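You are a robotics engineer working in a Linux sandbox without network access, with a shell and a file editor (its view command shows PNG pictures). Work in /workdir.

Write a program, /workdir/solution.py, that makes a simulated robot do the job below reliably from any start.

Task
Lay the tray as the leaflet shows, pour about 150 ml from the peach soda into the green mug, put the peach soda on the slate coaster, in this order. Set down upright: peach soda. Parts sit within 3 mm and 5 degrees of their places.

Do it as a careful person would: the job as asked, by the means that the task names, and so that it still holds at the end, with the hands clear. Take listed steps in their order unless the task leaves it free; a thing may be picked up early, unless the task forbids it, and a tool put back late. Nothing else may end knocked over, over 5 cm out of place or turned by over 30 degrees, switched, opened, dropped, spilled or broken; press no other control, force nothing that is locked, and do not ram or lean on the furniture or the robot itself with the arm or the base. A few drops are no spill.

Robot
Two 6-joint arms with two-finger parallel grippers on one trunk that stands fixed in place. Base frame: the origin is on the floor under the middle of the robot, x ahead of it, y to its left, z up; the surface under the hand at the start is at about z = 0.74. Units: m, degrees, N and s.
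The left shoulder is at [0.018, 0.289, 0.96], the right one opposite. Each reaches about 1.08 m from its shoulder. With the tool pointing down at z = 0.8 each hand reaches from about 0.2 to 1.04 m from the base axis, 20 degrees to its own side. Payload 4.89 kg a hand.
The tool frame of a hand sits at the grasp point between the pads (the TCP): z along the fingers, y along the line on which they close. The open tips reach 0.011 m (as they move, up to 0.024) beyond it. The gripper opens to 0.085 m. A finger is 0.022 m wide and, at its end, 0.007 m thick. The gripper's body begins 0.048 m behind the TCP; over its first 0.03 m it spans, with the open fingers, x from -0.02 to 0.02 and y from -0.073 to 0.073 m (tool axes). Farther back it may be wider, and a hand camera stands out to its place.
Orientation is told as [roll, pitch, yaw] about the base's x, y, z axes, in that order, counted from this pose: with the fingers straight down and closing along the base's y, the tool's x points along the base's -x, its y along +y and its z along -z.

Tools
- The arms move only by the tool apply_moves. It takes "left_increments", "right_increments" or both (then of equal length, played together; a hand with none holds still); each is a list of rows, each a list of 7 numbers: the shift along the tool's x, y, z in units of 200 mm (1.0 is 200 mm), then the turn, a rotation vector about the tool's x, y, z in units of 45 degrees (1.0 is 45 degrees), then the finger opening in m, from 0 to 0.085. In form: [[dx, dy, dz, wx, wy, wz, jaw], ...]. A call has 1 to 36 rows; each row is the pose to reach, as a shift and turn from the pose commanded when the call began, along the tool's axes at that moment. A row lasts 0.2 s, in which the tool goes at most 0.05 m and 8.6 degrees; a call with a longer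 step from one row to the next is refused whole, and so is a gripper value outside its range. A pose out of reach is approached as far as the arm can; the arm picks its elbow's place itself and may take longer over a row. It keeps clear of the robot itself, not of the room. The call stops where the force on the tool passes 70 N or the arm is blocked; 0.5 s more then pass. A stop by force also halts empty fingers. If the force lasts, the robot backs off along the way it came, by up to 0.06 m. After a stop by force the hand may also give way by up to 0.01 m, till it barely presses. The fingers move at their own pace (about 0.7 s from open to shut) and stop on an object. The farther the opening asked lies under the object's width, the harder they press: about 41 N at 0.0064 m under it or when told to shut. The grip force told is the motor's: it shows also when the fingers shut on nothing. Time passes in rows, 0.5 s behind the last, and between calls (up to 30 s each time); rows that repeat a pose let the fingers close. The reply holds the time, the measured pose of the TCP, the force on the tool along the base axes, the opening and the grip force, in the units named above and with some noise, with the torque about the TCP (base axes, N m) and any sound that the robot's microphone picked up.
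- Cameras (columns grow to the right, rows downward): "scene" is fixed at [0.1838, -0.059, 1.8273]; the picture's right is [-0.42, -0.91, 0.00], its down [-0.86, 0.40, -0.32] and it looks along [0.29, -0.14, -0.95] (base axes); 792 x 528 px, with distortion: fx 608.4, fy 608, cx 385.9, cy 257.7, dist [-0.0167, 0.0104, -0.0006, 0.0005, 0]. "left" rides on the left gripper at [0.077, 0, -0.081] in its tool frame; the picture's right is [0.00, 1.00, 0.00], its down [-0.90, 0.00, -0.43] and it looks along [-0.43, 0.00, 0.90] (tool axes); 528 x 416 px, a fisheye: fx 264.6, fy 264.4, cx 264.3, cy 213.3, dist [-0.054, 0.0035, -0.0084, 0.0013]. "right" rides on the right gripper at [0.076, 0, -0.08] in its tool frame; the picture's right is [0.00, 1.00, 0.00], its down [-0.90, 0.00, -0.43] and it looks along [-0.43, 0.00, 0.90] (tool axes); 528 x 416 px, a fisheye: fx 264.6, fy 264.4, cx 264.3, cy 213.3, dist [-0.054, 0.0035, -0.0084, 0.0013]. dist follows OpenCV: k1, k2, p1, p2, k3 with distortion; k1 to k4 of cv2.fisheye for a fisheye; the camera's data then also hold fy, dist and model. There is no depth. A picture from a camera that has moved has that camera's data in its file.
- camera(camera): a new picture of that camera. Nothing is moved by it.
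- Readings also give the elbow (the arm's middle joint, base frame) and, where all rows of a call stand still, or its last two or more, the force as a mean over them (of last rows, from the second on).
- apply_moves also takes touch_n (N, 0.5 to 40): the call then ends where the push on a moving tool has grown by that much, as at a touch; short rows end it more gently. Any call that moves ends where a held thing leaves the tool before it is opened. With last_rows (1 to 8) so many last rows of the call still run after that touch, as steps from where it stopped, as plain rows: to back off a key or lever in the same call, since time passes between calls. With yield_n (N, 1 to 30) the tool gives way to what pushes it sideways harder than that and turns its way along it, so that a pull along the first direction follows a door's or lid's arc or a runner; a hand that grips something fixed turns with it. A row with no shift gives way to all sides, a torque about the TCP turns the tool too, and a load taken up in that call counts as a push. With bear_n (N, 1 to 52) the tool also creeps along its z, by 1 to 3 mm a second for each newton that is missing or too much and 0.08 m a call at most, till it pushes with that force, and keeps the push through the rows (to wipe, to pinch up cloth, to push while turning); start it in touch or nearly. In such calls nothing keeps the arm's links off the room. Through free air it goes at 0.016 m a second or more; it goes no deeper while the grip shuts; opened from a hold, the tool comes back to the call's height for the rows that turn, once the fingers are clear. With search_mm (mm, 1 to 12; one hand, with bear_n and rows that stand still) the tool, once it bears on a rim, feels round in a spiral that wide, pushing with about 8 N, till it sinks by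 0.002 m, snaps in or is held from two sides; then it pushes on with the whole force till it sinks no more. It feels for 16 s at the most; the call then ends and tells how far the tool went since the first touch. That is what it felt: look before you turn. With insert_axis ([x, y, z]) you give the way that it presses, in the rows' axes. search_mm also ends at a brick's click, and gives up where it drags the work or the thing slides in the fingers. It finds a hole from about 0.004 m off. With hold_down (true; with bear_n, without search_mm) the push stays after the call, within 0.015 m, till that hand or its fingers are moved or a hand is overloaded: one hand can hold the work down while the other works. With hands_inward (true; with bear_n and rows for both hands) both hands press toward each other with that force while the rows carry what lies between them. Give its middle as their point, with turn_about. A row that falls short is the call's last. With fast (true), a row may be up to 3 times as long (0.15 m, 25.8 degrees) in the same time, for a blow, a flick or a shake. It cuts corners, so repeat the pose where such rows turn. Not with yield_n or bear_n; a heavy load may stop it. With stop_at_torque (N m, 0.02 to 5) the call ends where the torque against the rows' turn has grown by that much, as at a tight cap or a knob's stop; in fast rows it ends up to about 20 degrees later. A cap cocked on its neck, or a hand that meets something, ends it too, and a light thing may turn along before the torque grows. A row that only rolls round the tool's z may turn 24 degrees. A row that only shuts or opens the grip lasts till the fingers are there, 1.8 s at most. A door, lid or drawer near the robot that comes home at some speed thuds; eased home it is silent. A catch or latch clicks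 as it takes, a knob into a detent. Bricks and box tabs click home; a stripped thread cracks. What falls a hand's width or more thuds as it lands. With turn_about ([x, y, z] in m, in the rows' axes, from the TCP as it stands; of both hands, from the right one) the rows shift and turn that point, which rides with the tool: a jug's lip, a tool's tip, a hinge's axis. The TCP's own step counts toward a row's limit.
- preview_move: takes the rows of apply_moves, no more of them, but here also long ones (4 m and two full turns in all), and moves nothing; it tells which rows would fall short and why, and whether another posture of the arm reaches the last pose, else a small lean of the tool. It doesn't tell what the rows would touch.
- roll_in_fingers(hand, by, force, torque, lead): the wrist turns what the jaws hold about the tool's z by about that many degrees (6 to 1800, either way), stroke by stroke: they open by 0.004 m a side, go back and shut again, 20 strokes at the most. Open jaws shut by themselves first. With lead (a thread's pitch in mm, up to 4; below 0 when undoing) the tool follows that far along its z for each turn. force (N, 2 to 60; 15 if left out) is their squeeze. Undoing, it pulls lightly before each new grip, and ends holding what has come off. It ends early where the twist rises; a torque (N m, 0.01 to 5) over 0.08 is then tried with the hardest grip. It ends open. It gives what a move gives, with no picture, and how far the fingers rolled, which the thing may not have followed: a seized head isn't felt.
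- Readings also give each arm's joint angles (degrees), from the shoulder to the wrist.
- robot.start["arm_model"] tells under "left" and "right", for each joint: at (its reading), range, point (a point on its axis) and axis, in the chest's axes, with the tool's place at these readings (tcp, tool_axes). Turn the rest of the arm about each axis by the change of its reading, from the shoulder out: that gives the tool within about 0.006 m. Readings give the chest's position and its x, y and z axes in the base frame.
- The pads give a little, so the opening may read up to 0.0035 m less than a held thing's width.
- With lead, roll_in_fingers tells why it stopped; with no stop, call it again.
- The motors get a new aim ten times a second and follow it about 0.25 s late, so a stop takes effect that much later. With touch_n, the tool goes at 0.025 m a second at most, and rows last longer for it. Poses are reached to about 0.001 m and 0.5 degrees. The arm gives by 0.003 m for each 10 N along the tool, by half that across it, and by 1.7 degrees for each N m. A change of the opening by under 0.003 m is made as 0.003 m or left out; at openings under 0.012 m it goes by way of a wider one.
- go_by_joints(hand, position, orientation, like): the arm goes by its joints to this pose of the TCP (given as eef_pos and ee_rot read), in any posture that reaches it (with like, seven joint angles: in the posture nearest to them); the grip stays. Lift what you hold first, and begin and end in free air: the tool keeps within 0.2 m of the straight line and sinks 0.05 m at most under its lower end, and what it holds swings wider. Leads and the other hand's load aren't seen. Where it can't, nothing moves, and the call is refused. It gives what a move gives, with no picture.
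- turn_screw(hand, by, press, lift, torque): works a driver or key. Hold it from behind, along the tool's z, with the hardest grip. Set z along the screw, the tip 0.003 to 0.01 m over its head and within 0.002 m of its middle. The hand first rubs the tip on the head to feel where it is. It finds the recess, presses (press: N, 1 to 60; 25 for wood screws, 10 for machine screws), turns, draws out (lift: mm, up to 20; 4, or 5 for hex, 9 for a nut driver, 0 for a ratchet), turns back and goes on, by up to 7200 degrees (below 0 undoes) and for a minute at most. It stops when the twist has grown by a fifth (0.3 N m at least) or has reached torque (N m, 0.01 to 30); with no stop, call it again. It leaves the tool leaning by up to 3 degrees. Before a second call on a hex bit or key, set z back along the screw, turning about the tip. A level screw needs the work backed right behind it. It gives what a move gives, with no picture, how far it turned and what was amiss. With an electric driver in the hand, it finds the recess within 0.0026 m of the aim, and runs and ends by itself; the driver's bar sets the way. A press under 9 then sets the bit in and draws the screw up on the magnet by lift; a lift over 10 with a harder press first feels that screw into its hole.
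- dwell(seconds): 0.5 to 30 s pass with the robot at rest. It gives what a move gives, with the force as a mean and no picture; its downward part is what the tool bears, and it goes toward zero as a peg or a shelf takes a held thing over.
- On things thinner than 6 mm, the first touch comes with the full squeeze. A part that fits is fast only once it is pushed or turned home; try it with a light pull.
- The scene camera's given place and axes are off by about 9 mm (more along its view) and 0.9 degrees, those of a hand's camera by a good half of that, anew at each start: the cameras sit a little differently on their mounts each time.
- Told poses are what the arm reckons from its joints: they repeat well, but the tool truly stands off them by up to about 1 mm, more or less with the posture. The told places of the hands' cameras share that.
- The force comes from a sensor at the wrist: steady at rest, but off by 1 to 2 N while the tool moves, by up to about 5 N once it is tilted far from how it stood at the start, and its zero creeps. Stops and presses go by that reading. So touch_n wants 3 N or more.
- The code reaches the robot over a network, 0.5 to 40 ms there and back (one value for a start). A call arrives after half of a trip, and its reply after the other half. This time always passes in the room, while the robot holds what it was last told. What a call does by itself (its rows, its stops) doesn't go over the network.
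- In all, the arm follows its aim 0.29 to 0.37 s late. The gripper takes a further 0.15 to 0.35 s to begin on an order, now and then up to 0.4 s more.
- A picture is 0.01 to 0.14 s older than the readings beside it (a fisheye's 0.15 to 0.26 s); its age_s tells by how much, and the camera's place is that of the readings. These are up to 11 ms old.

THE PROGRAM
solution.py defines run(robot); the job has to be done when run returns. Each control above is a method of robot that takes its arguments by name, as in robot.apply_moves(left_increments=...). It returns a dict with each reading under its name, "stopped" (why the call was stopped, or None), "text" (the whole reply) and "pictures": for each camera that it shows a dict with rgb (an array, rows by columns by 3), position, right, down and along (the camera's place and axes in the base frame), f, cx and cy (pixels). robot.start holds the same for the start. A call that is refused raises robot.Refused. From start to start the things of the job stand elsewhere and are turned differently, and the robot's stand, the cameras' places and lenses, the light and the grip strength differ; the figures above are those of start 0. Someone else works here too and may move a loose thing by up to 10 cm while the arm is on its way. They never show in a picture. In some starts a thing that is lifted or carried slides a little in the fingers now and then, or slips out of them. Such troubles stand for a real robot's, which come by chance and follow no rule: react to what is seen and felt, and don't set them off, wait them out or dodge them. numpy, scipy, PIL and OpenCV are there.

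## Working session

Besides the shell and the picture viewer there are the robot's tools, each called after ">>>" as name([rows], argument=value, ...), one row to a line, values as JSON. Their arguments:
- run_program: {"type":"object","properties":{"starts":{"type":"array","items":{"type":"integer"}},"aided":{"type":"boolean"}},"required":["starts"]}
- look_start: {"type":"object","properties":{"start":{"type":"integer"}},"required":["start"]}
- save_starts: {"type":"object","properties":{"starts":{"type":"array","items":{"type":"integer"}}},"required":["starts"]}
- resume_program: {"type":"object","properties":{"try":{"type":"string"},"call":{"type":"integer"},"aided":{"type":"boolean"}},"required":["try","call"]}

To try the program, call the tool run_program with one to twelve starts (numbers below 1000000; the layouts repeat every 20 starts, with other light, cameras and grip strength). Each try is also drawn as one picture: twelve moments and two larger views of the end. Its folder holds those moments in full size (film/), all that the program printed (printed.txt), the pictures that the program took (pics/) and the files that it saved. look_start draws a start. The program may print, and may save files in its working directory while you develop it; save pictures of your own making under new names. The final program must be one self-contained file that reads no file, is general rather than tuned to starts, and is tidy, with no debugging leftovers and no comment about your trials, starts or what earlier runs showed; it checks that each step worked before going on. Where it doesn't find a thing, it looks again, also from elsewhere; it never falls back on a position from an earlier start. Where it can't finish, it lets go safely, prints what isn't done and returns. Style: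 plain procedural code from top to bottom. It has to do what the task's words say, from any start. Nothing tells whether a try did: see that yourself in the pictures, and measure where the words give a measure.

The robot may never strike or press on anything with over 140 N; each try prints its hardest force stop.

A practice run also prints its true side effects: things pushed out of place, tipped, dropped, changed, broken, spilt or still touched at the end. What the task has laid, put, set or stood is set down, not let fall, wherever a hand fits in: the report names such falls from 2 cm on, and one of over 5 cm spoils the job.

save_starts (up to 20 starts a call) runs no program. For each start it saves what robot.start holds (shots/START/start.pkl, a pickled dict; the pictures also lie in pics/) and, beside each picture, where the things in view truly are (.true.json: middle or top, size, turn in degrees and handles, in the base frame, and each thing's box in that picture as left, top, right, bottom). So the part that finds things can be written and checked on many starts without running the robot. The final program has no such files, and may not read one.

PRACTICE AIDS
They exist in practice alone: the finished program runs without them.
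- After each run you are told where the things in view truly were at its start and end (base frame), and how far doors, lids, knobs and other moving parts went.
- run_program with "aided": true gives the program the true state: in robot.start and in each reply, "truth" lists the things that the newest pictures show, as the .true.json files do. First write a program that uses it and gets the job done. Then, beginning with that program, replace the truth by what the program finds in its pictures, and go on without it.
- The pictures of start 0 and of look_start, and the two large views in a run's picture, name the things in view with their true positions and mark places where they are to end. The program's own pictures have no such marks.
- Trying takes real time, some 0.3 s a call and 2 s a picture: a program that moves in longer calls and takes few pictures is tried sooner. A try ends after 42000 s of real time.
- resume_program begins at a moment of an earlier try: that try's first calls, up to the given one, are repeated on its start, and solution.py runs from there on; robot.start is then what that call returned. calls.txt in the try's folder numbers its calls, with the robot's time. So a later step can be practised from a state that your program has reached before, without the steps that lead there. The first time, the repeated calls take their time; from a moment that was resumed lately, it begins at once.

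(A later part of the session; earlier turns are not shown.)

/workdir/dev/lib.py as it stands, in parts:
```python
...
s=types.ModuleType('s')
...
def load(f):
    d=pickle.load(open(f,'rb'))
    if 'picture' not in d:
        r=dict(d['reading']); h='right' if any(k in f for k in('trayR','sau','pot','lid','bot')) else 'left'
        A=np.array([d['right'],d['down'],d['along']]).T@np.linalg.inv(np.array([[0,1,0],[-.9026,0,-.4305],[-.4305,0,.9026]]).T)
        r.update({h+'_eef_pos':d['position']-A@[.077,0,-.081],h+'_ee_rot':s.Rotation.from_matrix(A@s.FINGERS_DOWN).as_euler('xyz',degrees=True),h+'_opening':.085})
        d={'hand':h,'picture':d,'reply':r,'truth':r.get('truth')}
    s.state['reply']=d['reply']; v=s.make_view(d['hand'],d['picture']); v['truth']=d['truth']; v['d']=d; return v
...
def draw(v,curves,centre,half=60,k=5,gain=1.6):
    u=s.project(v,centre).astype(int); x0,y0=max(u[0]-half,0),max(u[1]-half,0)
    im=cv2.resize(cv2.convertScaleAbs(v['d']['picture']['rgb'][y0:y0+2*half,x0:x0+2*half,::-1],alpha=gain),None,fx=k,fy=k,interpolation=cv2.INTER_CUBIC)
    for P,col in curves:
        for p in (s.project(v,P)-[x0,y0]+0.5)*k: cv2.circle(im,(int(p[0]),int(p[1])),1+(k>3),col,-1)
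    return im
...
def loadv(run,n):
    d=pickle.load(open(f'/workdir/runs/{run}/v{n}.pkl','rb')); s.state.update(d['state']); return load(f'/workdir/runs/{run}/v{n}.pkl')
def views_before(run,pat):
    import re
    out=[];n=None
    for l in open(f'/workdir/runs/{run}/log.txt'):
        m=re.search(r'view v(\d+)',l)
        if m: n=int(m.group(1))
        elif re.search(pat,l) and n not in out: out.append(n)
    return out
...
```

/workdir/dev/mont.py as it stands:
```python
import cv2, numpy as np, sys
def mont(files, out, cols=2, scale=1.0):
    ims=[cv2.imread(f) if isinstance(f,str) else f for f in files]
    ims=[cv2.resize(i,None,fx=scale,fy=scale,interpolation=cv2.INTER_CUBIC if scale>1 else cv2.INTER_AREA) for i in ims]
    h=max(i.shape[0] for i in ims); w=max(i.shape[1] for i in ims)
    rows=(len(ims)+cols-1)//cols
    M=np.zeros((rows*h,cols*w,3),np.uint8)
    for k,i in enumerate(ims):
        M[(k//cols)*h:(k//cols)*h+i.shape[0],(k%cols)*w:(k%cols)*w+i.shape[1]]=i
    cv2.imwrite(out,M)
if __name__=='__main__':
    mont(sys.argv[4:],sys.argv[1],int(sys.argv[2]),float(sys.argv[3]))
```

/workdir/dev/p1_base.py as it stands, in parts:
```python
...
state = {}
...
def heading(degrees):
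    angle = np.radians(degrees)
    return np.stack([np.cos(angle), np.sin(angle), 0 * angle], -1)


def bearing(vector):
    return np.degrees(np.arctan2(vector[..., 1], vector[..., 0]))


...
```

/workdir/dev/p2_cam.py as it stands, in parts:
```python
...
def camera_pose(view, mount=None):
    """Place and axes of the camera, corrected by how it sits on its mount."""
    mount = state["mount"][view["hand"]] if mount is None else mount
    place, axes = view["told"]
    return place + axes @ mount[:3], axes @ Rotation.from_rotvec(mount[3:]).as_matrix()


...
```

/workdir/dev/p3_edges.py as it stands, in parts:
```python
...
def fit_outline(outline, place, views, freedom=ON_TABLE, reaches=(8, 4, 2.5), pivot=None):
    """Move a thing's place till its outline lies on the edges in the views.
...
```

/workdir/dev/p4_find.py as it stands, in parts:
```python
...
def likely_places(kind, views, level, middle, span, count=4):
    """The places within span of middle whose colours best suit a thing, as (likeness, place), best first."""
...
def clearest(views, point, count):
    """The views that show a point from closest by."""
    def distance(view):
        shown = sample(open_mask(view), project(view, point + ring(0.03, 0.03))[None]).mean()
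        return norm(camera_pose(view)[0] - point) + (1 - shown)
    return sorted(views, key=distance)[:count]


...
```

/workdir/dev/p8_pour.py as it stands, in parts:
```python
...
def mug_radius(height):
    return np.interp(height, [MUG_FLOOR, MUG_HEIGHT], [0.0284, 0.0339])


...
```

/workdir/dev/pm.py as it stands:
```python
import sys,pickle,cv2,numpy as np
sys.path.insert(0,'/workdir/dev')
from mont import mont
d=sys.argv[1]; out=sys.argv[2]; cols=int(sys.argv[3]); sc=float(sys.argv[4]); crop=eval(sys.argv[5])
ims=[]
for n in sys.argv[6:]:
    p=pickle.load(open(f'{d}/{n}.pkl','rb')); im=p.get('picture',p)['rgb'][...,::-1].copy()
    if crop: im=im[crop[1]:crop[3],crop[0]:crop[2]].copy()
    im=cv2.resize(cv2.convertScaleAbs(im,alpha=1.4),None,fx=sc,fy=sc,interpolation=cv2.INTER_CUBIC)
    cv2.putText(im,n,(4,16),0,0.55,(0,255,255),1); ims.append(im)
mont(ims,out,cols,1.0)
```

```bash
cd /workdir/runs; for d in 013_*; do echo "== $d"; grep -E '^ *[0-9.]+ +(ML|tilt) ' $d/log.txt | awk '{ if ($2=="tilt") printf "%s°", $3; else printf " %s:%s | ", $1, $3; r=$5; if(!f)f=$5} END {print " real", f, r}'; done
```

```text
== 013_start49
55.0°66.0° 329.0:0.0 | 68.2° 329.9:0.0 | 70.5° 330.8:0.0 | 72.7° 331.7:0.0 | 74.9° 332.6:0.0 | 77.2° 333.5:0.0 | 79.4° 334.4:0.0 | 81.7° 335.3:0.0 | 83.9° 336.2:0.0 | 86.1° 337.1:0.0 | 88.4° 338.0:31.7 | 89.2° 338.9:49.5 | 89.9° 339.8:69.9 | 90.6° 340.7:85.9 | 91.4° 341.6:101.0 | 92.2° 342.5:114.8 | 92.6° 343.4:126.8 | 92.8° 344.3:134.6 | 93.2° 345.2:141.2 | 55.0° 347.1:142.7 | 0° real 453 1568
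== 013_start50
55.0°66.0° 410.3:0.0 | 68.2° 411.2:0.0 | 70.5° 412.2:0.0 | 72.7° 413.2:0.0 | 74.9° 414.2:0.0 | 77.2° 415.1:0.0 | 79.4° 416.0:0.0 | 81.7° 417.0:0.0 | 83.9° 417.9:0.0 | 86.1° 418.8:1.0 | 88.0° 419.8:4.0 | 89.6° 420.7:33.1 | 90.4° 421.7:54.5 | 91.1° 422.6:74.5 | 91.9° 423.6:89.4 | 92.7° 424.5:104.0 | 93.5° 425.4:118.5 | 93.7° 426.4:130.0 | 94.0° 427.3:139.0 | 55.0° 429.2:136.9 | 93.0° 431.2:138.0 | 94.0° 432.1:140.9 | 94.9° 433.1:142.3 | 95.8° 434.0:156.1 | 55.0° 435.9:162.7 | 0° real 574 1812
== 013_start51
55.0°66.0° 322.9:63.6 | 55.0° 323.9:63.1 | 65.0° 325.0:62.3 | 67.2° 325.9:63.0 | 69.5° 326.8:62.4 | 71.6° 327.7:63.0 | 73.8° 328.6:62.6 | 75.9° 329.4:63.6 | 77.8° 330.3:62.2 | 80.0° 331.2:62.3 | 82.3° 332.1:62.7 | 84.2° 333.0:61.8 | 86.5° 333.9:63.3 | 88.4° 334.7:62.7 | 90.3° 335.6:62.5 | 92.6° 336.5:0.0 | 94.8° 337.5:0.0 | 97.0° 338.4:0.0 | 99.3° 339.2:0.0 | 101.5° 340.1:19.8 | 103.8° 341.0:35.1 | 106.0° 341.9:66.9 | 55.0° 344.2:80.5 | 105.0° 346.4:82.1 | 106.6° 347.3:84.7 | 55.0° 349.6:85.0 | 0° real 439 1539
== 013_start52
55.0°66.0° 352.3:0.0 | 68.2° 353.2:0.0 | 70.5° 354.0:0.0 | 72.7° 354.8:0.0 | 74.9° 355.7:0.0 | 77.2° 356.5:0.0 | 79.4° 357.4:0.0 | 81.7° 358.2:0.0 | 83.9° 359.0:0.0 | 86.1° 359.9:21.0 | 87.1° 360.7:46.4 | 87.8° 361.6:67.3 | 88.5° 362.4:83.1 | 89.2° 363.2:99.3 | 89.9° 364.1:112.9 | 90.2° 364.9:127.2 | 90.4° 365.8:137.1 | 55.0° 367.6:133.8 | 89.4° 369.2:135.1 | 90.4° 370.1:133.1 | 92.1° 370.9:134.8 | 93.7° 371.8:136.9 | 94.6° 372.6:140.2 | 95.4° 373.5:169.0 | 55.0° 375.4:188.4 | 0° real 512 1818
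== 013_start53
55.0°66.0° 333.4:0.0 | 68.2° 334.3:0.0 | 70.5° 335.2:0.0 | 72.7° 336.1:0.0 | 74.9° 337.0:0.0 | 77.2° 337.9:0.0 | 79.4° 338.7:0.0 | 81.7° 339.6:0.0 | 83.9° 340.5:29.8 | 84.7° 341.4:21.0 | 85.6° 342.3:34.2 | 87.2° 343.2:57.3 | 88.0° 344.0:74.9 | 88.7° 344.9:93.4 | 89.5° 345.8:110.4 | 89.8° 346.7:124.1 | 89.9° 347.6:133.0 | 90.2° 348.5:141.0 | 55.0° 350.3:138.1 | 89.2° 352.2:136.9 | 90.8° 353.1:140.0 | 91.9° 354.0:136.8 | 93.4° 354.9:166.0 | 55.0° 356.8:177.6 | 0° real 464 1820
== 013_start54
55.0°66.0° 370.7:0.0 | 68.2° 371.7:0.0 | 70.5° 372.6:0.0 | 72.7° 373.6:0.0 | 74.9° 374.5:0.0 | 77.2° 375.4:0.0 | 79.4° 376.4:0.0 | 81.7° 377.3:13.9 | 82.8° 378.3:19.4 | 83.9° 379.2:36.8 | 84.8° 380.2:61.7 | 85.6° 381.1:77.7 | 86.3° 382.1:91.9 | 87.2° 383.0:105.9 | 88.0° 384.0:121.2 | 88.2° 384.9:133.9 | 55.0° 386.6:134.8 | 87.2° 388.4:132.3 | 88.9° 389.3:131.9 | 90.7° 390.3:133.4 | 91.9° 391.2:136.8 | 92.8° 392.2:182.3 | 55.0° 394.1:194.5 | 0° real 541 1892
== 013_start55
55.0°66.0° 361.3:0.0 | 68.2° 362.2:0.0 | 70.5° 363.2:0.0 | 72.7° 364.1:0.0 | 74.9° 365.1:0.0 | 77.2° 366.1:0.0 | 79.4° 367.0:0.0 | 81.7° 368.0:20.3 | 82.7° 368.9:29.8 | 83.5° 369.9:50.1 | 84.4° 370.8:66.1 | 85.2° 371.8:84.6 | 86.0° 372.8:97.8 | 86.9° 373.7:111.2 | 87.5° 374.7:127.1 | 87.7° 375.6:138.1 | 55.0° 377.4:138.0 | 86.7° 379.1:136.9 | 88.3° 380.1:139.8 | 89.4° 381.0:141.4 | 90.3° 382.0:145.7 | 91.1° 382.9:181.0 | 55.0° 384.9:190.3 | 0° real 516 1932
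== 013_start56
55.0°66.0° 352.9:0.0 | 68.2° 353.8:0.0 | 70.5° 354.8:0.0 | 72.7° 355.8:0.0 | 74.9° 356.7:0.0 | 77.2° 357.7:0.0 | 79.4° 358.6:0.0 | 81.7° 359.6:0.0 | 83.9° 360.6:0.0 | 86.1° 361.5:19.2 | 87.2° 362.5:28.8 | 88.0° 363.4:47.4 | 88.9° 364.4:67.4 | 89.7° 365.4:84.4 | 90.5° 366.3:99.0 | 91.4° 367.3:112.8 | 91.9° 368.3:125.7 | 92.1° 369.2:136.1 | 92.4° 370.2:144.2 | 55.0° 372.1:141.5 | 0° real 516 1687
== 013_start57
55.0°66.0° 338.6:0.0 | 68.2° 339.5:0.0 | 70.5° 340.4:0.0 | 72.7° 341.3:0.0 | 74.9° 342.2:0.0 | 77.2° 343.0:0.0 | 79.4° 343.9:0.0 | 81.7° 344.8:0.0 | 83.9° 345.7:0.0 | 86.1° 346.8:0.0 | 88.4° 347.6:0.0 | 90.6° 348.5:0.0 | 92.8° 349.4:0.0 | 95.1° 350.2:0.0 | 97.3° 351.1:0.0 | 99.5° 352.0:12.6 | 100.7° 352.9:16.7 | 101.8° 353.8:32.8 | 102.8° 354.7:57.0 | 103.5° 355.6:72.0 | 104.3° 356.6:87.2 | 105.2° 357.5:103.0 | 55.0° 359.8:104.7 | 104.2° 362.2:104.1 | 106.4° 363.2:108.4 | 55.0° 365.5:125.9 | 105.4° 367.8:130.3 | 55.0° 370.1:131.6 | 0° real 479 1922
== 013_start58
55.0°66.0° 303.3:0.0 | 68.2° 304.2:0.0 | 70.5° 305.1:0.0 | 72.7° 305.9:0.0 | 74.9° 306.8:0.0 | 77.2° 307.6:0.0 | 79.4° 308.5:0.0 | 81.7° 309.3:0.0 | 83.9° 310.2:19.1 | 84.9° 311.0:51.3 | 85.5° 311.9:69.1 | 86.2° 312.7:86.3 | 87.0° 313.6:100.8 | 87.7° 314.5:113.5 | 88.2° 315.3:127.2 | 88.4° 316.2:136.7 | 55.0° 317.8:136.3 | 87.4° 319.5:135.1 | 89.0° 320.3:137.7 | 90.1° 321.2:139.9 | 91.0° 322.0:142.5 | 91.8° 322.9:147.9 | 55.0° 324.8:185.8 | 0° real 431 1767
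== 013_start59
55.0°66.0° 332.6:0.0 | 68.2° 333.5:0.0 | 70.5° 334.4:0.0 | 72.7° 335.3:0.0 | 74.9° 336.2:0.0 | 77.2° 337.0:0.0 | 79.4° 337.9:0.0 | 81.7° 338.8:16.8 | 82.7° 339.7:17.0 | 83.8° 340.6:24.3 | 85.2° 341.4:50.5 | 86.0° 342.3:70.5 | 86.6° 343.2:88.5 | 87.4° 344.1:103.1 | 88.1° 344.9:115.8 | 88.4° 345.8:130.4 | 88.6° 346.7:136.8 | 88.9° 347.6:145.6 | 55.0° 349.3:144.0 | 0° real 464 1635
== 013_start68
55.0°66.0° 247.3:0.0 | 68.2° 248.3:0.0 | 70.5° 249.2:0.0 | 72.7° 250.2:0.0 | 74.9° 251.2:0.0 | 77.2° 252.1:0.0 | 79.4° 253.1:0.0 | 81.7° 254.0:0.0 | 83.9° 255.0:0.0 | 86.1° 255.9:10.4 | 87.4° 256.9:20.6 | 88.4° 257.9:43.6 | 89.3° 258.8:64.3 | 90.0° 259.8:83.1 | 90.8° 260.7:94.9 | 91.6° 261.7:109.8 | 92.3° 262.6:125.9 | 92.5° 263.6:135.1 | 92.8° 264.6:144.2 | 55.0° 266.5:143.0 | 0° real 354 1506
```

```bash
cd /workdir/runs; head -60 013_start68/log.txt | cut -c1-220; grep -n 'jaw' 013_start5[17]/log.txt | tail -0; for d in 013_*; do grep -E 'jaw (left|right) 56' $d/log.txt | tail -1 | sed "s/^/$d/"; done
```

```text
   0.0   route left 3 z 1.168 to [ 458.9  408.3 1080.     0.     0.     0. ]
   3.0 view v1 left
   3.0   route right 3 z 1.187 to [ 458.9 -311.7 1080.     0.     0.     0. ]
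   6.2 view v2 right
   6.2   route left 3 z 1.08 to [ 498.9  128.3 1020.  -100.     0.     0. ]
  10.7 view v3 left
  10.7   route left 3 z 1.02 to [ 498.9   78.3 1000.     0.     0.     0. ]
  15.1 view v4 left
  15.1   route left 3 z 1.02 to [ 498.9  128.3 1020.    80.     0.     0. ]
  18.9 view v5 left
  18.9 calibrate left [  2.3  -0.1  -3.8 -10.2  -4.4   3.9] 0.97
  18.9   route left 3 z 1.1 to [ 360.  700. 1100.   30.    0.    0.]
  23.2   route right 3 z 1.079 to [ 499.5  -30.5 1020.   100.     0.     0. ]
  27.7 view v6 right
  27.7   route right 3 z 1.021 to [ 499.5   19.5 1000.    -0.     0.     0. ]
  32.1 view v7 right
  32.1   route right 3 z 1.02 to [ 499.5  -30.5 1020.   -80.     0.     0. ]
  35.8 view v8 right
  35.8 calibrate right [ 3.9 -0.8  0.1  4.5 -0.2 -0. ] 0.97
  35.8 spot leaflet True [829.8 -70.4 740. ]
  35.8 spot bottle True [ 376.8 -294.8  847. ] tilt 0.0 yaw 3.3 | err [-0.2 -0.8  0. ] ttilt 0
  35.8 spot block True [1042.4  543.6  758. ] tilt 0.0 yaw -15.6 | err [462.4 229.6   0. ] ttilt 0
  35.8 spot mug True [370.3 211.7 784. ] tilt 0.0 yaw 104.9 | err [ 0.3 -0.3  0. ] ttilt 0 tyaw 105.0
  35.8 spot left saucer True [ 365.2 -153.6  748. ] tilt 0.0 yaw 0.0 | err [-0.8 -2.6  0. ] ttilt 0
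  35.8 spot right saucer True [661.8 483.2 748. ] tilt 0.0 yaw 0.1 | err [ 0.8 -0.8  0. ] ttilt 0
  35.8 spot pot True [ 608.7 -184.2  765. ] tilt 0.0 yaw 0.0 | err [-0.3 -1.2  0. ] ttilt 0
  35.8 spot lid True [ 654.3 -345.   756. ] tilt 0.0 yaw 20.1 | err [ 1.3 -3.   0. ] ttilt 0
  35.8 spot lime True [415.5 339.2 780. ] tilt 0.0 yaw 29.3 | err [0.5 0.2 0. ] ttilt 0 tyaw 29.0
  35.8 spot coaster True [ 521.7 -359.4  744. ] tilt 0.0 yaw -7.5 | err [-0.3 -1.4  0. ] ttilt 0
  35.8 plan left saucer ('left', 0, 15)
  35.8   route right 3 z 1.1 to [ 360. -700. 1100.  -30.    0.    0.]
  45.0   route left 3 z 1.101 to [661.8 483.2 844.7  15.1   0.    0. ]
  49.7 view v9 left
  49.7   there left saucer q 0.90 [660.6 484.  748. ] tilt 0.0 yaw 0.1 | err [-0.4 -0.   0. ] ttilt 0
  51.3 view v10 left
  51.3   there left saucer q 0.79 [660.6 484.4 748. ] tilt 0.0 yaw 0.1 | err [-0.4  0.4  0. ] ttilt 0
  54.3   move left off [ 0.  -0.1 -0.2] F [-0.9  0.3  0.3]  
  57.1   jaw left 73.0 77.5 N 18.7
  58.4   route left 3 z 0.839 to [523.1 120.1 798.6 -30.    0.1   0. ]
  62.5 view v11 left
  62.5 !!MOVED steel straw [604. 270. 826.] [0.509, 0.195, 0.771] 85
  62.5 !!MOVED stirrer [556. 358. 816.] [0.454, 0.283, 0.764] 92
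  62.5 !!MOVED olive pick [580. 314. 792.] [0.503, 0.256, 0.764] 92
  62.5 !!MOVED straw block [580. 314. 758.] [0.532, 0.278, 0.765] 89
  62.5   load left saucer q 0.72 d [0. 0. 0.] [523.8 119.7 786.8] tilt 0.2 yaw -30.1 | err [-0.2 -0.3 -0.2] ttilt 0
  62.5   there tray q 0.96 [539.5  49.8 760.5] tilt 0.0 yaw -0.1 | err [-0.5 -0.2  0.5] ttilt 0
  64.5   move left off [ 0.2 -0.2  1. ] F [-0.9  0.5  0.3]  
  66.3   move left off [ 0.   0.  10.3] F [-0.6  1.   0.7] TOUCH 
  66.3   lower [0.  0.  0.3] [-30.1   0.1   0. ]
  67.8   jaw left 85.0 85.1 N 0.1
  69.9 view v12 left
  69.9   there tray q 0.96 [539.7  49.9 760.5] tilt 0.0 yaw -0.1 | err [-0.3 -0.1  0.5] ttilt 0
  69.9   there left saucer q 0.85 [522.6 121.9 757. ] tilt 0.0 yaw -30.1 | err [-0.4 -0.1  0. ] ttilt 0
  69.9 SITS left saucer 0.07 [-0.2 -0.1  0. ] tilt 0.0
  69.9 plan right saucer ('left', 0, 330)
  69.9   route left 3 z 0.854 to [ 365.2 -153.6  844.7  -30.     0.     0. ]
  73.2 view v13 left
  73.2 !!MOVED short slat [ 345. -990.  765.] [0.405, -0.99, 0.765] 0
  73.2   there right saucer q 0.83 [ 365.3 -151.1  748. ] tilt 0.0 yaw 0.0 | err [-0.7 -0.1  0. ] ttilt 0
  74.7 view v14 left
013_start49 312.8   jaw right 56.0 60.0 N 13.5
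013_start50 394.2   jaw right 56.0 58.8 N 10.6
013_start51 309.4   jaw right 56.0 59.7 N 10.9
013_start52 336.1   jaw right 56.0 58.3 N 11.3
013_start53 317.3   jaw right 56.0 60.5 N 15.3
013_start54 353.6   jaw right 56.0 58.5 N 15.2
013_start55 344.3   jaw right 56.0 59.6 N 14.7
013_start56 336.4   jaw right 56.0 58.8 N 12.0
013_start57 323.6   jaw right 56.0 59.8 N 10.6
013_start58 287.2   jaw right 56.0 59.1 N 14.9
013_start59 316.6   jaw right 56.0 59.2 N 16.6
013_start68 229.9   jaw left 56.0 60.4 N 13.2
```

View /workdir/runs/013_start68/film.png

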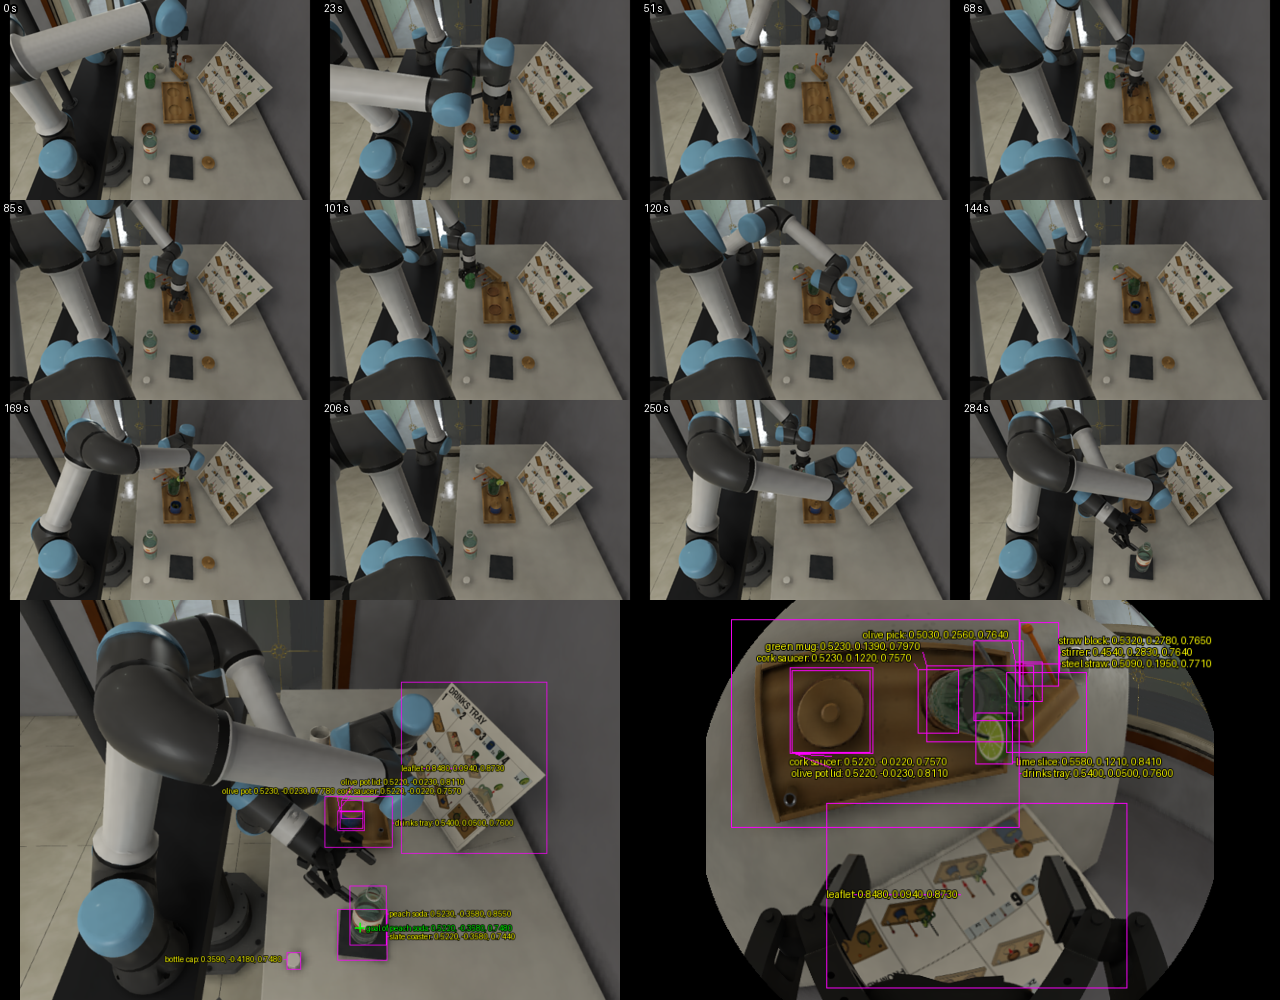

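```bash
cd /workdir/dev; export OMP_NUM_THREADS=1; python3 pm.py ../runs/013_start68 a.png 4 0.9 None v1 v2 v3 v4 v5 v6 v7 v8; cat > t1.py <<'E'
from lib import *
run='013_start68'
loadv(run,9); m=dict(s.state['mount'])
V=[load(f'../runs/{run}/v{n}.pkl') for n in range(1,9)]
for sc,p in s.likely_places('block',V,s.TABLE,*s.WHOLE_TABLE,count=6):
    near=s.clearest(V,p[0],2); q,sh=s.fit_outline(s.block_outline,p,near)
    print(round(sc,2),p[0],s.bearing(p[1][:,0]),q[0],round(sh,2))
E
python3 t1.py; cat t_find.py
```

```text
0.69 [0.58 0.31 0.74] 28.567499999999992 [0.58 0.31 0.74] 0.82
0.63 [1.03 0.52 0.74] -14.53034482758621 [1.04 0.54 0.74] 1.0
0.53 [1.02 0.48 0.74] -1.140000000000001 [1.03 0.48 0.74] 0.62
0.48 [1.05 0.58 0.74] -41.16923076923077 [1.03 0.57 0.74] 0.37
0.4 [ 0.87 -0.1   0.74] 28.644000000000005 [ 0.87 -0.07  0.74] 0.54
0.35 [ 0.64 -0.33  0.74] 1.2776470588235298 [ 0.64 -0.33  0.74] 0.12
from lib import *
import time
cal=pickle.load(open('cal.pkl','rb'))
NM={'leaflet':'leaflet','saucer':'cork saucer','pot':'olive pot','lid':'olive pot lid','mug':'green mug','lime':'lime slice','block':'straw block','coaster':'slate coaster','bottle':'peach soda','cap':'bottle cap'}
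for d in sorted(cal)[int(sys.argv[1])::2]:
    s.state['mount']=cal[d]
    V=[load(f'{d}/{h}{k}.pkl') for k in range(4) for h in s.HANDS]; T=truths(V)
    T+=[dict(t,centre=t['top']) for v in V[:1] for t in v['truth'] if 'top' in t]
    tray=np.array([t for t in T if t['name']=='drinks tray'][0]['centre']); line=d[-2:]; t0=time.time()
    for k,n in NM.items():
        lev=0.78 if k=='lime' else 0.74; out=[]
        for sc,p in s.likely_places(k,V,lev,tray[:2]+[0.05,0],(0.4,0.7)):
            q=1
            if k in s.OUTLINES and k!='bottle':
                near=s.clearest(V,p[0],2); p,q=s.fit_outline(s.OUTLINES[k],p,near)
                if k=='mug': p,hd=s.with_handle(p,V); p,q=s.fit_outline(s.OUTLINES[k],p,near,reaches=(4,2.5))
            e=999;dy=0
            for t in T:
                if t['name']!=n: continue
                c=np.array(t['centre']); y=t['yaw']
                if k=='mug': c=c-0.0175*s.heading(y)
                if k in('leaflet','block'): y+=90
                if k=='leaflet': c=c+s.turn(s.UP,y)@[-0.064,-0.151,0]
                if s.norm((c-p[0])[:2])*1000<e: e=s.norm((c-p[0])[:2])*1000; dy=s.wrap(s.bearing(p[1][:,0])-y,{'mug':360,'coaster':90}.get(k,180))
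            if sc>0.3 or e<20: out.append(f"{sc:.1f}/{q:.1f}:{e:.0f}".replace('0.','.')+(f"<{dy:.0f}" if k in('mug','lime','leaflet') and e<30 else ''))
        line+=f" {k[:3]} "+','.join(out)
    print(line,f'{time.time()-t0:.0f}s')
```

View /workdir/dev/a.png

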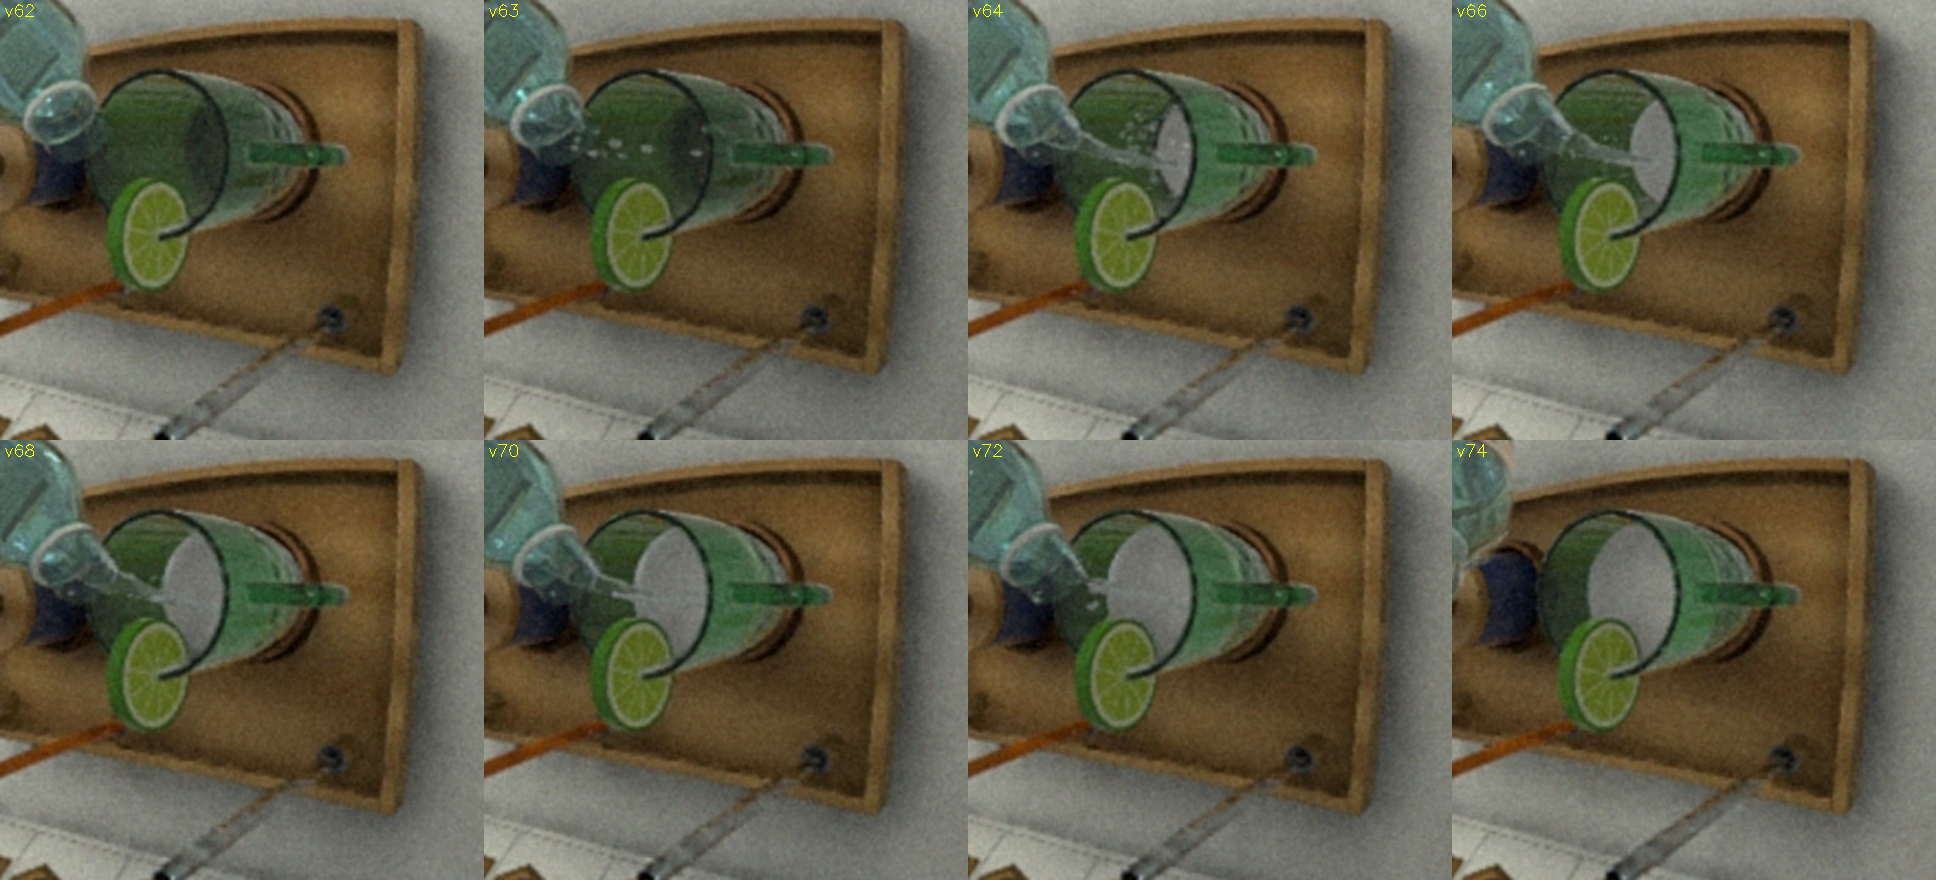

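```bash
cd /workdir/dev; export OMP_NUM_THREADS=1
grep -E 'view|ML' ../runs/013_start56/log.txt | tail -50 | paste - - | cut -c1-90 | tail -16; ls ../runs/013_start56 ../runs/013_start56/film | tr '\n' ' '; N=$(grep -c 'view v' ../runs/013_start56/log.txt); python3 pm.py ../runs/013_start56 a.png 4 2.2 "(160,30,380,230)" $(for k in 14 13 12 10 8 6 4 2; do echo v$((N-k)); done)
```

```text
 357.7 view v60 left	 357.7   ML 0.0 real 550
 358.6 view v61 left	 358.6   ML 0.0 real 602
 359.6 view v62 left	 359.6   ML 0.0 real 658
 360.6 view v63 left	 360.6   ML 0.0 real 716
 361.5 view v64 left	 361.5   ML 19.2 real 788
 362.5 view v65 left	 362.5   ML 28.8 real 866
 363.4 view v66 left	 363.4   ML 47.4 real 943
 364.4 view v67 left	 364.4   ML 67.4 real 1022
 365.4 view v68 left	 365.4   ML 84.4 real 1099
 366.3 view v69 left	 366.3   ML 99.0 real 1179
 367.3 view v70 left	 367.3   ML 112.8 real 1258
 368.3 view v71 left	 368.3   ML 125.7 real 1336
 369.2 view v72 left	 369.2   ML 136.1 real 1417
 370.2 view v73 left	 370.2   ML 144.2 real 1493
 372.1 view v74 left	 372.1   ML 141.5 real 1626
 381.5 view v75 right	 389.5 view v76 right
../runs/013_start56: calls.txt film film.png log.txt pics printed.txt solution.py v1.pkl v10.pkl v11.pkl v12.pkl v13.pkl v14.pkl v15.pkl v16.pkl v17.pkl v18.pkl v19.pkl v2.pkl v20.pkl v21.pkl v22.pkl v23.pkl v24.pkl v25.pkl v26.pkl v27.pkl v28.pkl v29.pkl v3.pkl v30.pkl v31.pkl v32.pkl v33.pkl v34.pkl v35.pkl v36.pkl v37.pkl v38.pkl v39.pkl v4.pkl v40.pkl v41.pkl v42.pkl v43.pkl v44.pkl v45.pkl v46.pkl v47.pkl v48.pkl v49.pkl v5.pkl v50.pkl v51.pkl v52.pkl v53.pkl v54.pkl v55.pkl v56.pkl v57.pkl v58.pkl v59.pkl v6.pkl v60.pkl v61.pkl v62.pkl v63.pkl v64.pkl v65.pkl v66.pkl v67.pkl v68.pkl v69.pkl v7.pkl v70.pkl v71.pkl v72.pkl v73.pkl v74.pkl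 v75.pkl v76.pkl v8.pkl v9.pkl  ../runs/013_start56/film: 00_0s.png 01_31s.png 02_56s.png 03_82s.png 04_98s.png 05_126s.png 06_149s.png 07_188s.png 08_224s.png 09_278s.png 10_327s.png 11_390s.png 
```

View /workdir/dev/a.png

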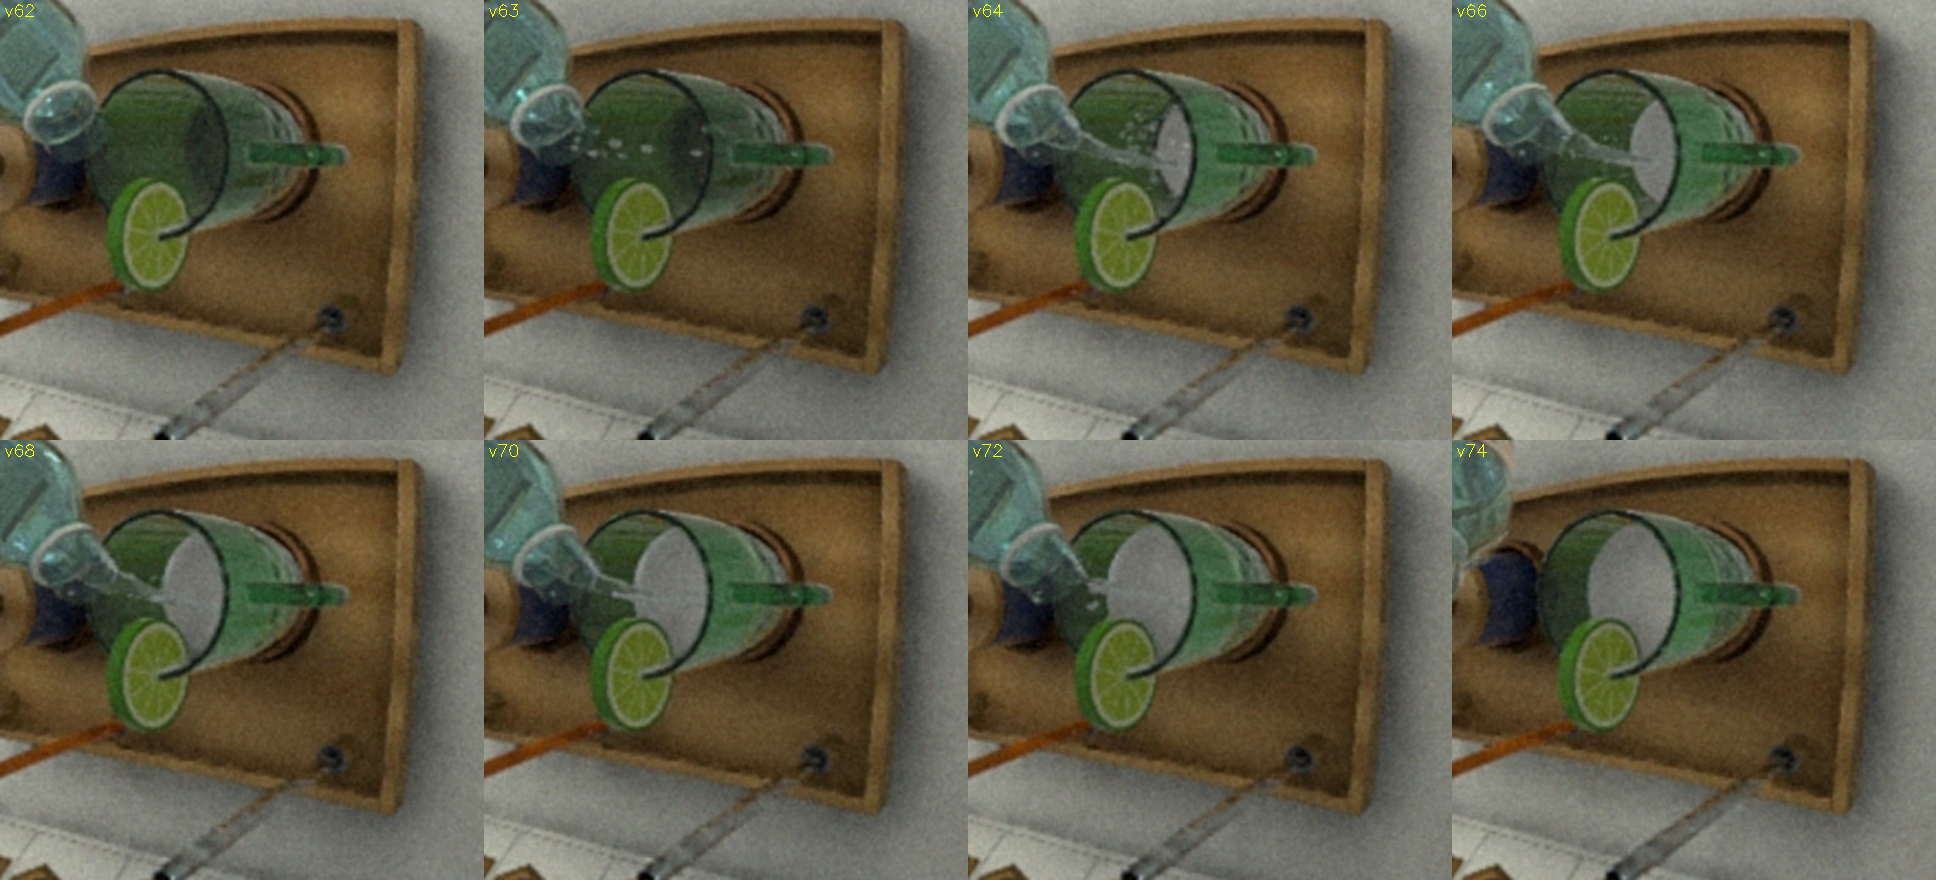

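```bash
cd /workdir/dev; python3 - <<'E'
import cv2,numpy as np
from mont import mont
ims=[]
for k in (49,50,52,53,54,56):
    im=cv2.imread(f'../runs/013_start{k}/film.png')[600:,640:]
    ims.append(cv2.convertScaleAbs(im,alpha=1.4))
mont(ims,'a.png',3,1.0)
E
ls ../runs/008_start0 | tr '\n' ' '; cat ../runs/008_start0/printed.txt | tail -30 | cut -c1-200
```

```text
b_done.pkl b_high.pkl b_lift.pkl b_pre.pkl b_shut.pkl calls.txt film film.png l0.pkl l50.pkl l55.pkl l60.pkl l64.pkl l68.pkl l71.pkl l74.pkl l76.pkl l78.pkl l80.pkl l82.pkl l84.pkl l86.pkl m0.pkl m1.pkl m2.pkl pics printed.txt solution.py th86 352.3 [0.54, -0.21, -3.4] [0.03, 0.03, -0.03] 0.0592
   353.8 [0.56, -0.29, -3.26] [0.03, 0.03, -0.03] 0.0592
   355.3 [0.53, -0.27, -3.19] [0.02, 0.04, -0.03] 0.0592
{'name': 'peach soda', 'centre': [0.424, -0.051, 0.876], 'size': [0.064, 0.064, 0.214], 'yaw': -50.0, 'tilt': 86, 'foot_top_z': [0.832, 0.92]} {'name': 'green mug', 'centre': [0.523, 0.04, 0.797], 'si
t: 355.3
left_eef_pos: [0.5733, 0.1918, 0.9815]
left_ee_rot: [-0.2, 0.0, -0.1]
left_ft_force: [0.6, 1.0, -0.2]
left_mean force: [0.49, 1.13, -0.08]
left_moment: [-0.16, 0.07, 0.02]
left_opening: 0.0853
left_grip_force: 0.0
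left_joint angles: [10.1, 11.4, 0.0, 101.6, 113.1, 89.8, 10.0]
left_elbow: [0.1419, 0.3978, 1.3769]
right_eef_pos: [0.4153, -0.0585, 0.8787]
right_ee_rot: [0.4, 21.0, 40.4]
right_ft_force: [0.5, -0.3, -3.1]
right_mean force: [0.53, -0.27, -3.19]
right_moment: [0.02, 0.04, -0.03]
right_opening: 0.0592
right_grip_force: 12.1
right_joint angles: [31.5, 21.6, 0.0, 101.6, 102.3, 92.7, -8.3]
right_elbow: [0.1902, -0.3321, 1.355]
chest position: [-0.0001, -0.0001, 0.9598]
chest axes: [[1.0, 0.0, 0.0], [0.0, 1.0, 0.0], [0.0, 0.0, 1.0]]
back45 361.9 [0.27, 1.02, -1.81] [-0.16, 0.05, -0.08] 0.0592
back0 368.6 [0.75, 2.1, -0.07] [-0.44, 0.36, -0.21] 0.0592
before down 378.6 [0.4, 2.4, 1.35] [-0.2, 0.55, -0.37] 0.0592
touch t 380.9 [ 0.5692 -0.4422  0.8435] [  0.  -65.   -0.4] F [0.7 1.7 1.7] open 0.0592 grip 12.5 stop stopped in row 9 (right hand): the force on the tool changed by as much as was asked; the command
empty 385.3 [0.58, 1.9, 4.66] [-0.16, 0.58, -0.29] 0.0848
```

View /workdir/dev/a.png

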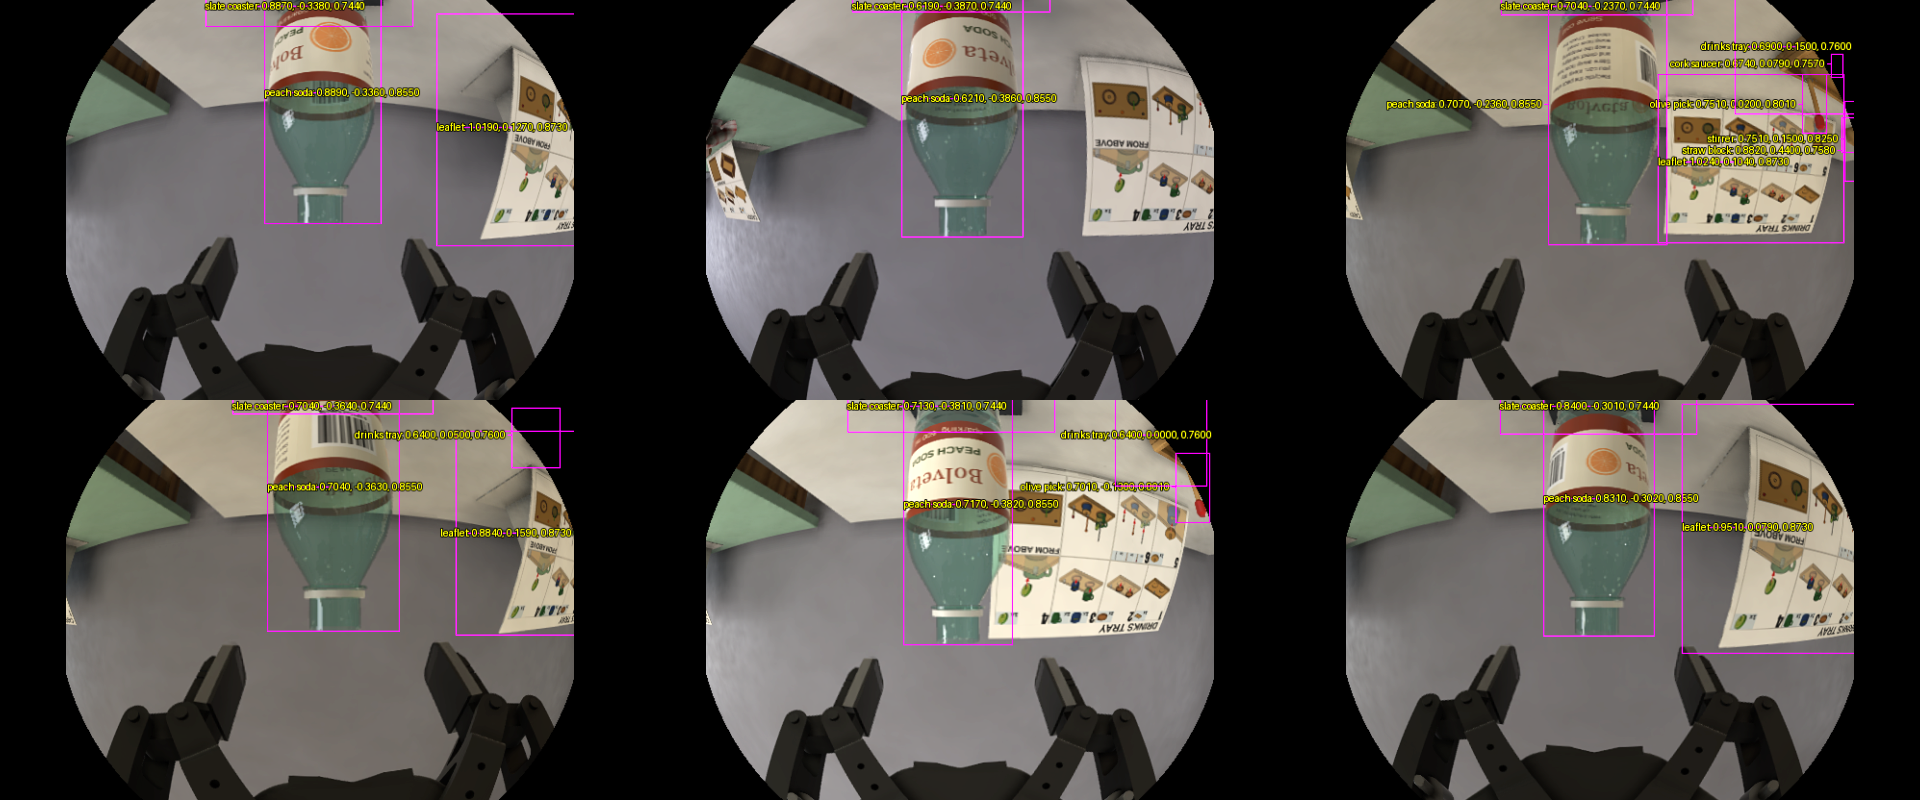

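```bash
cd /workdir/dev; export OMP_NUM_THREADS=1; cat > t1.py <<'E'
from lib import *
ims=[]
for run,ks in (('013_start56',(-7,-2,-1)),('013_start54',(-8,-5,-1)),('013_start57',(-6,-1))):
    ns=views_before(run,' ML ')
    for k in ks:
        v=loadv(run,ns[k]); m=s.state['things']['mug'][0]; b=s.bearing(s.camera_pose(v)[0]-m)
        P=[(m+s.mug_radius(h)*s.heading(b+np.array([-50,50.,180]))+h*s.UP,(0,0,255) if round(h*1000)!=50 else (255,0,0)) for h in np.arange(.01,.081,.01)]
        ims.append(draw(v,P,m+.055*s.UP,half=59,k=4,gain=1.8))
mont(ims,'a.png',4,1.0)
E
python3 t1.py
```

```text
(no output)
```

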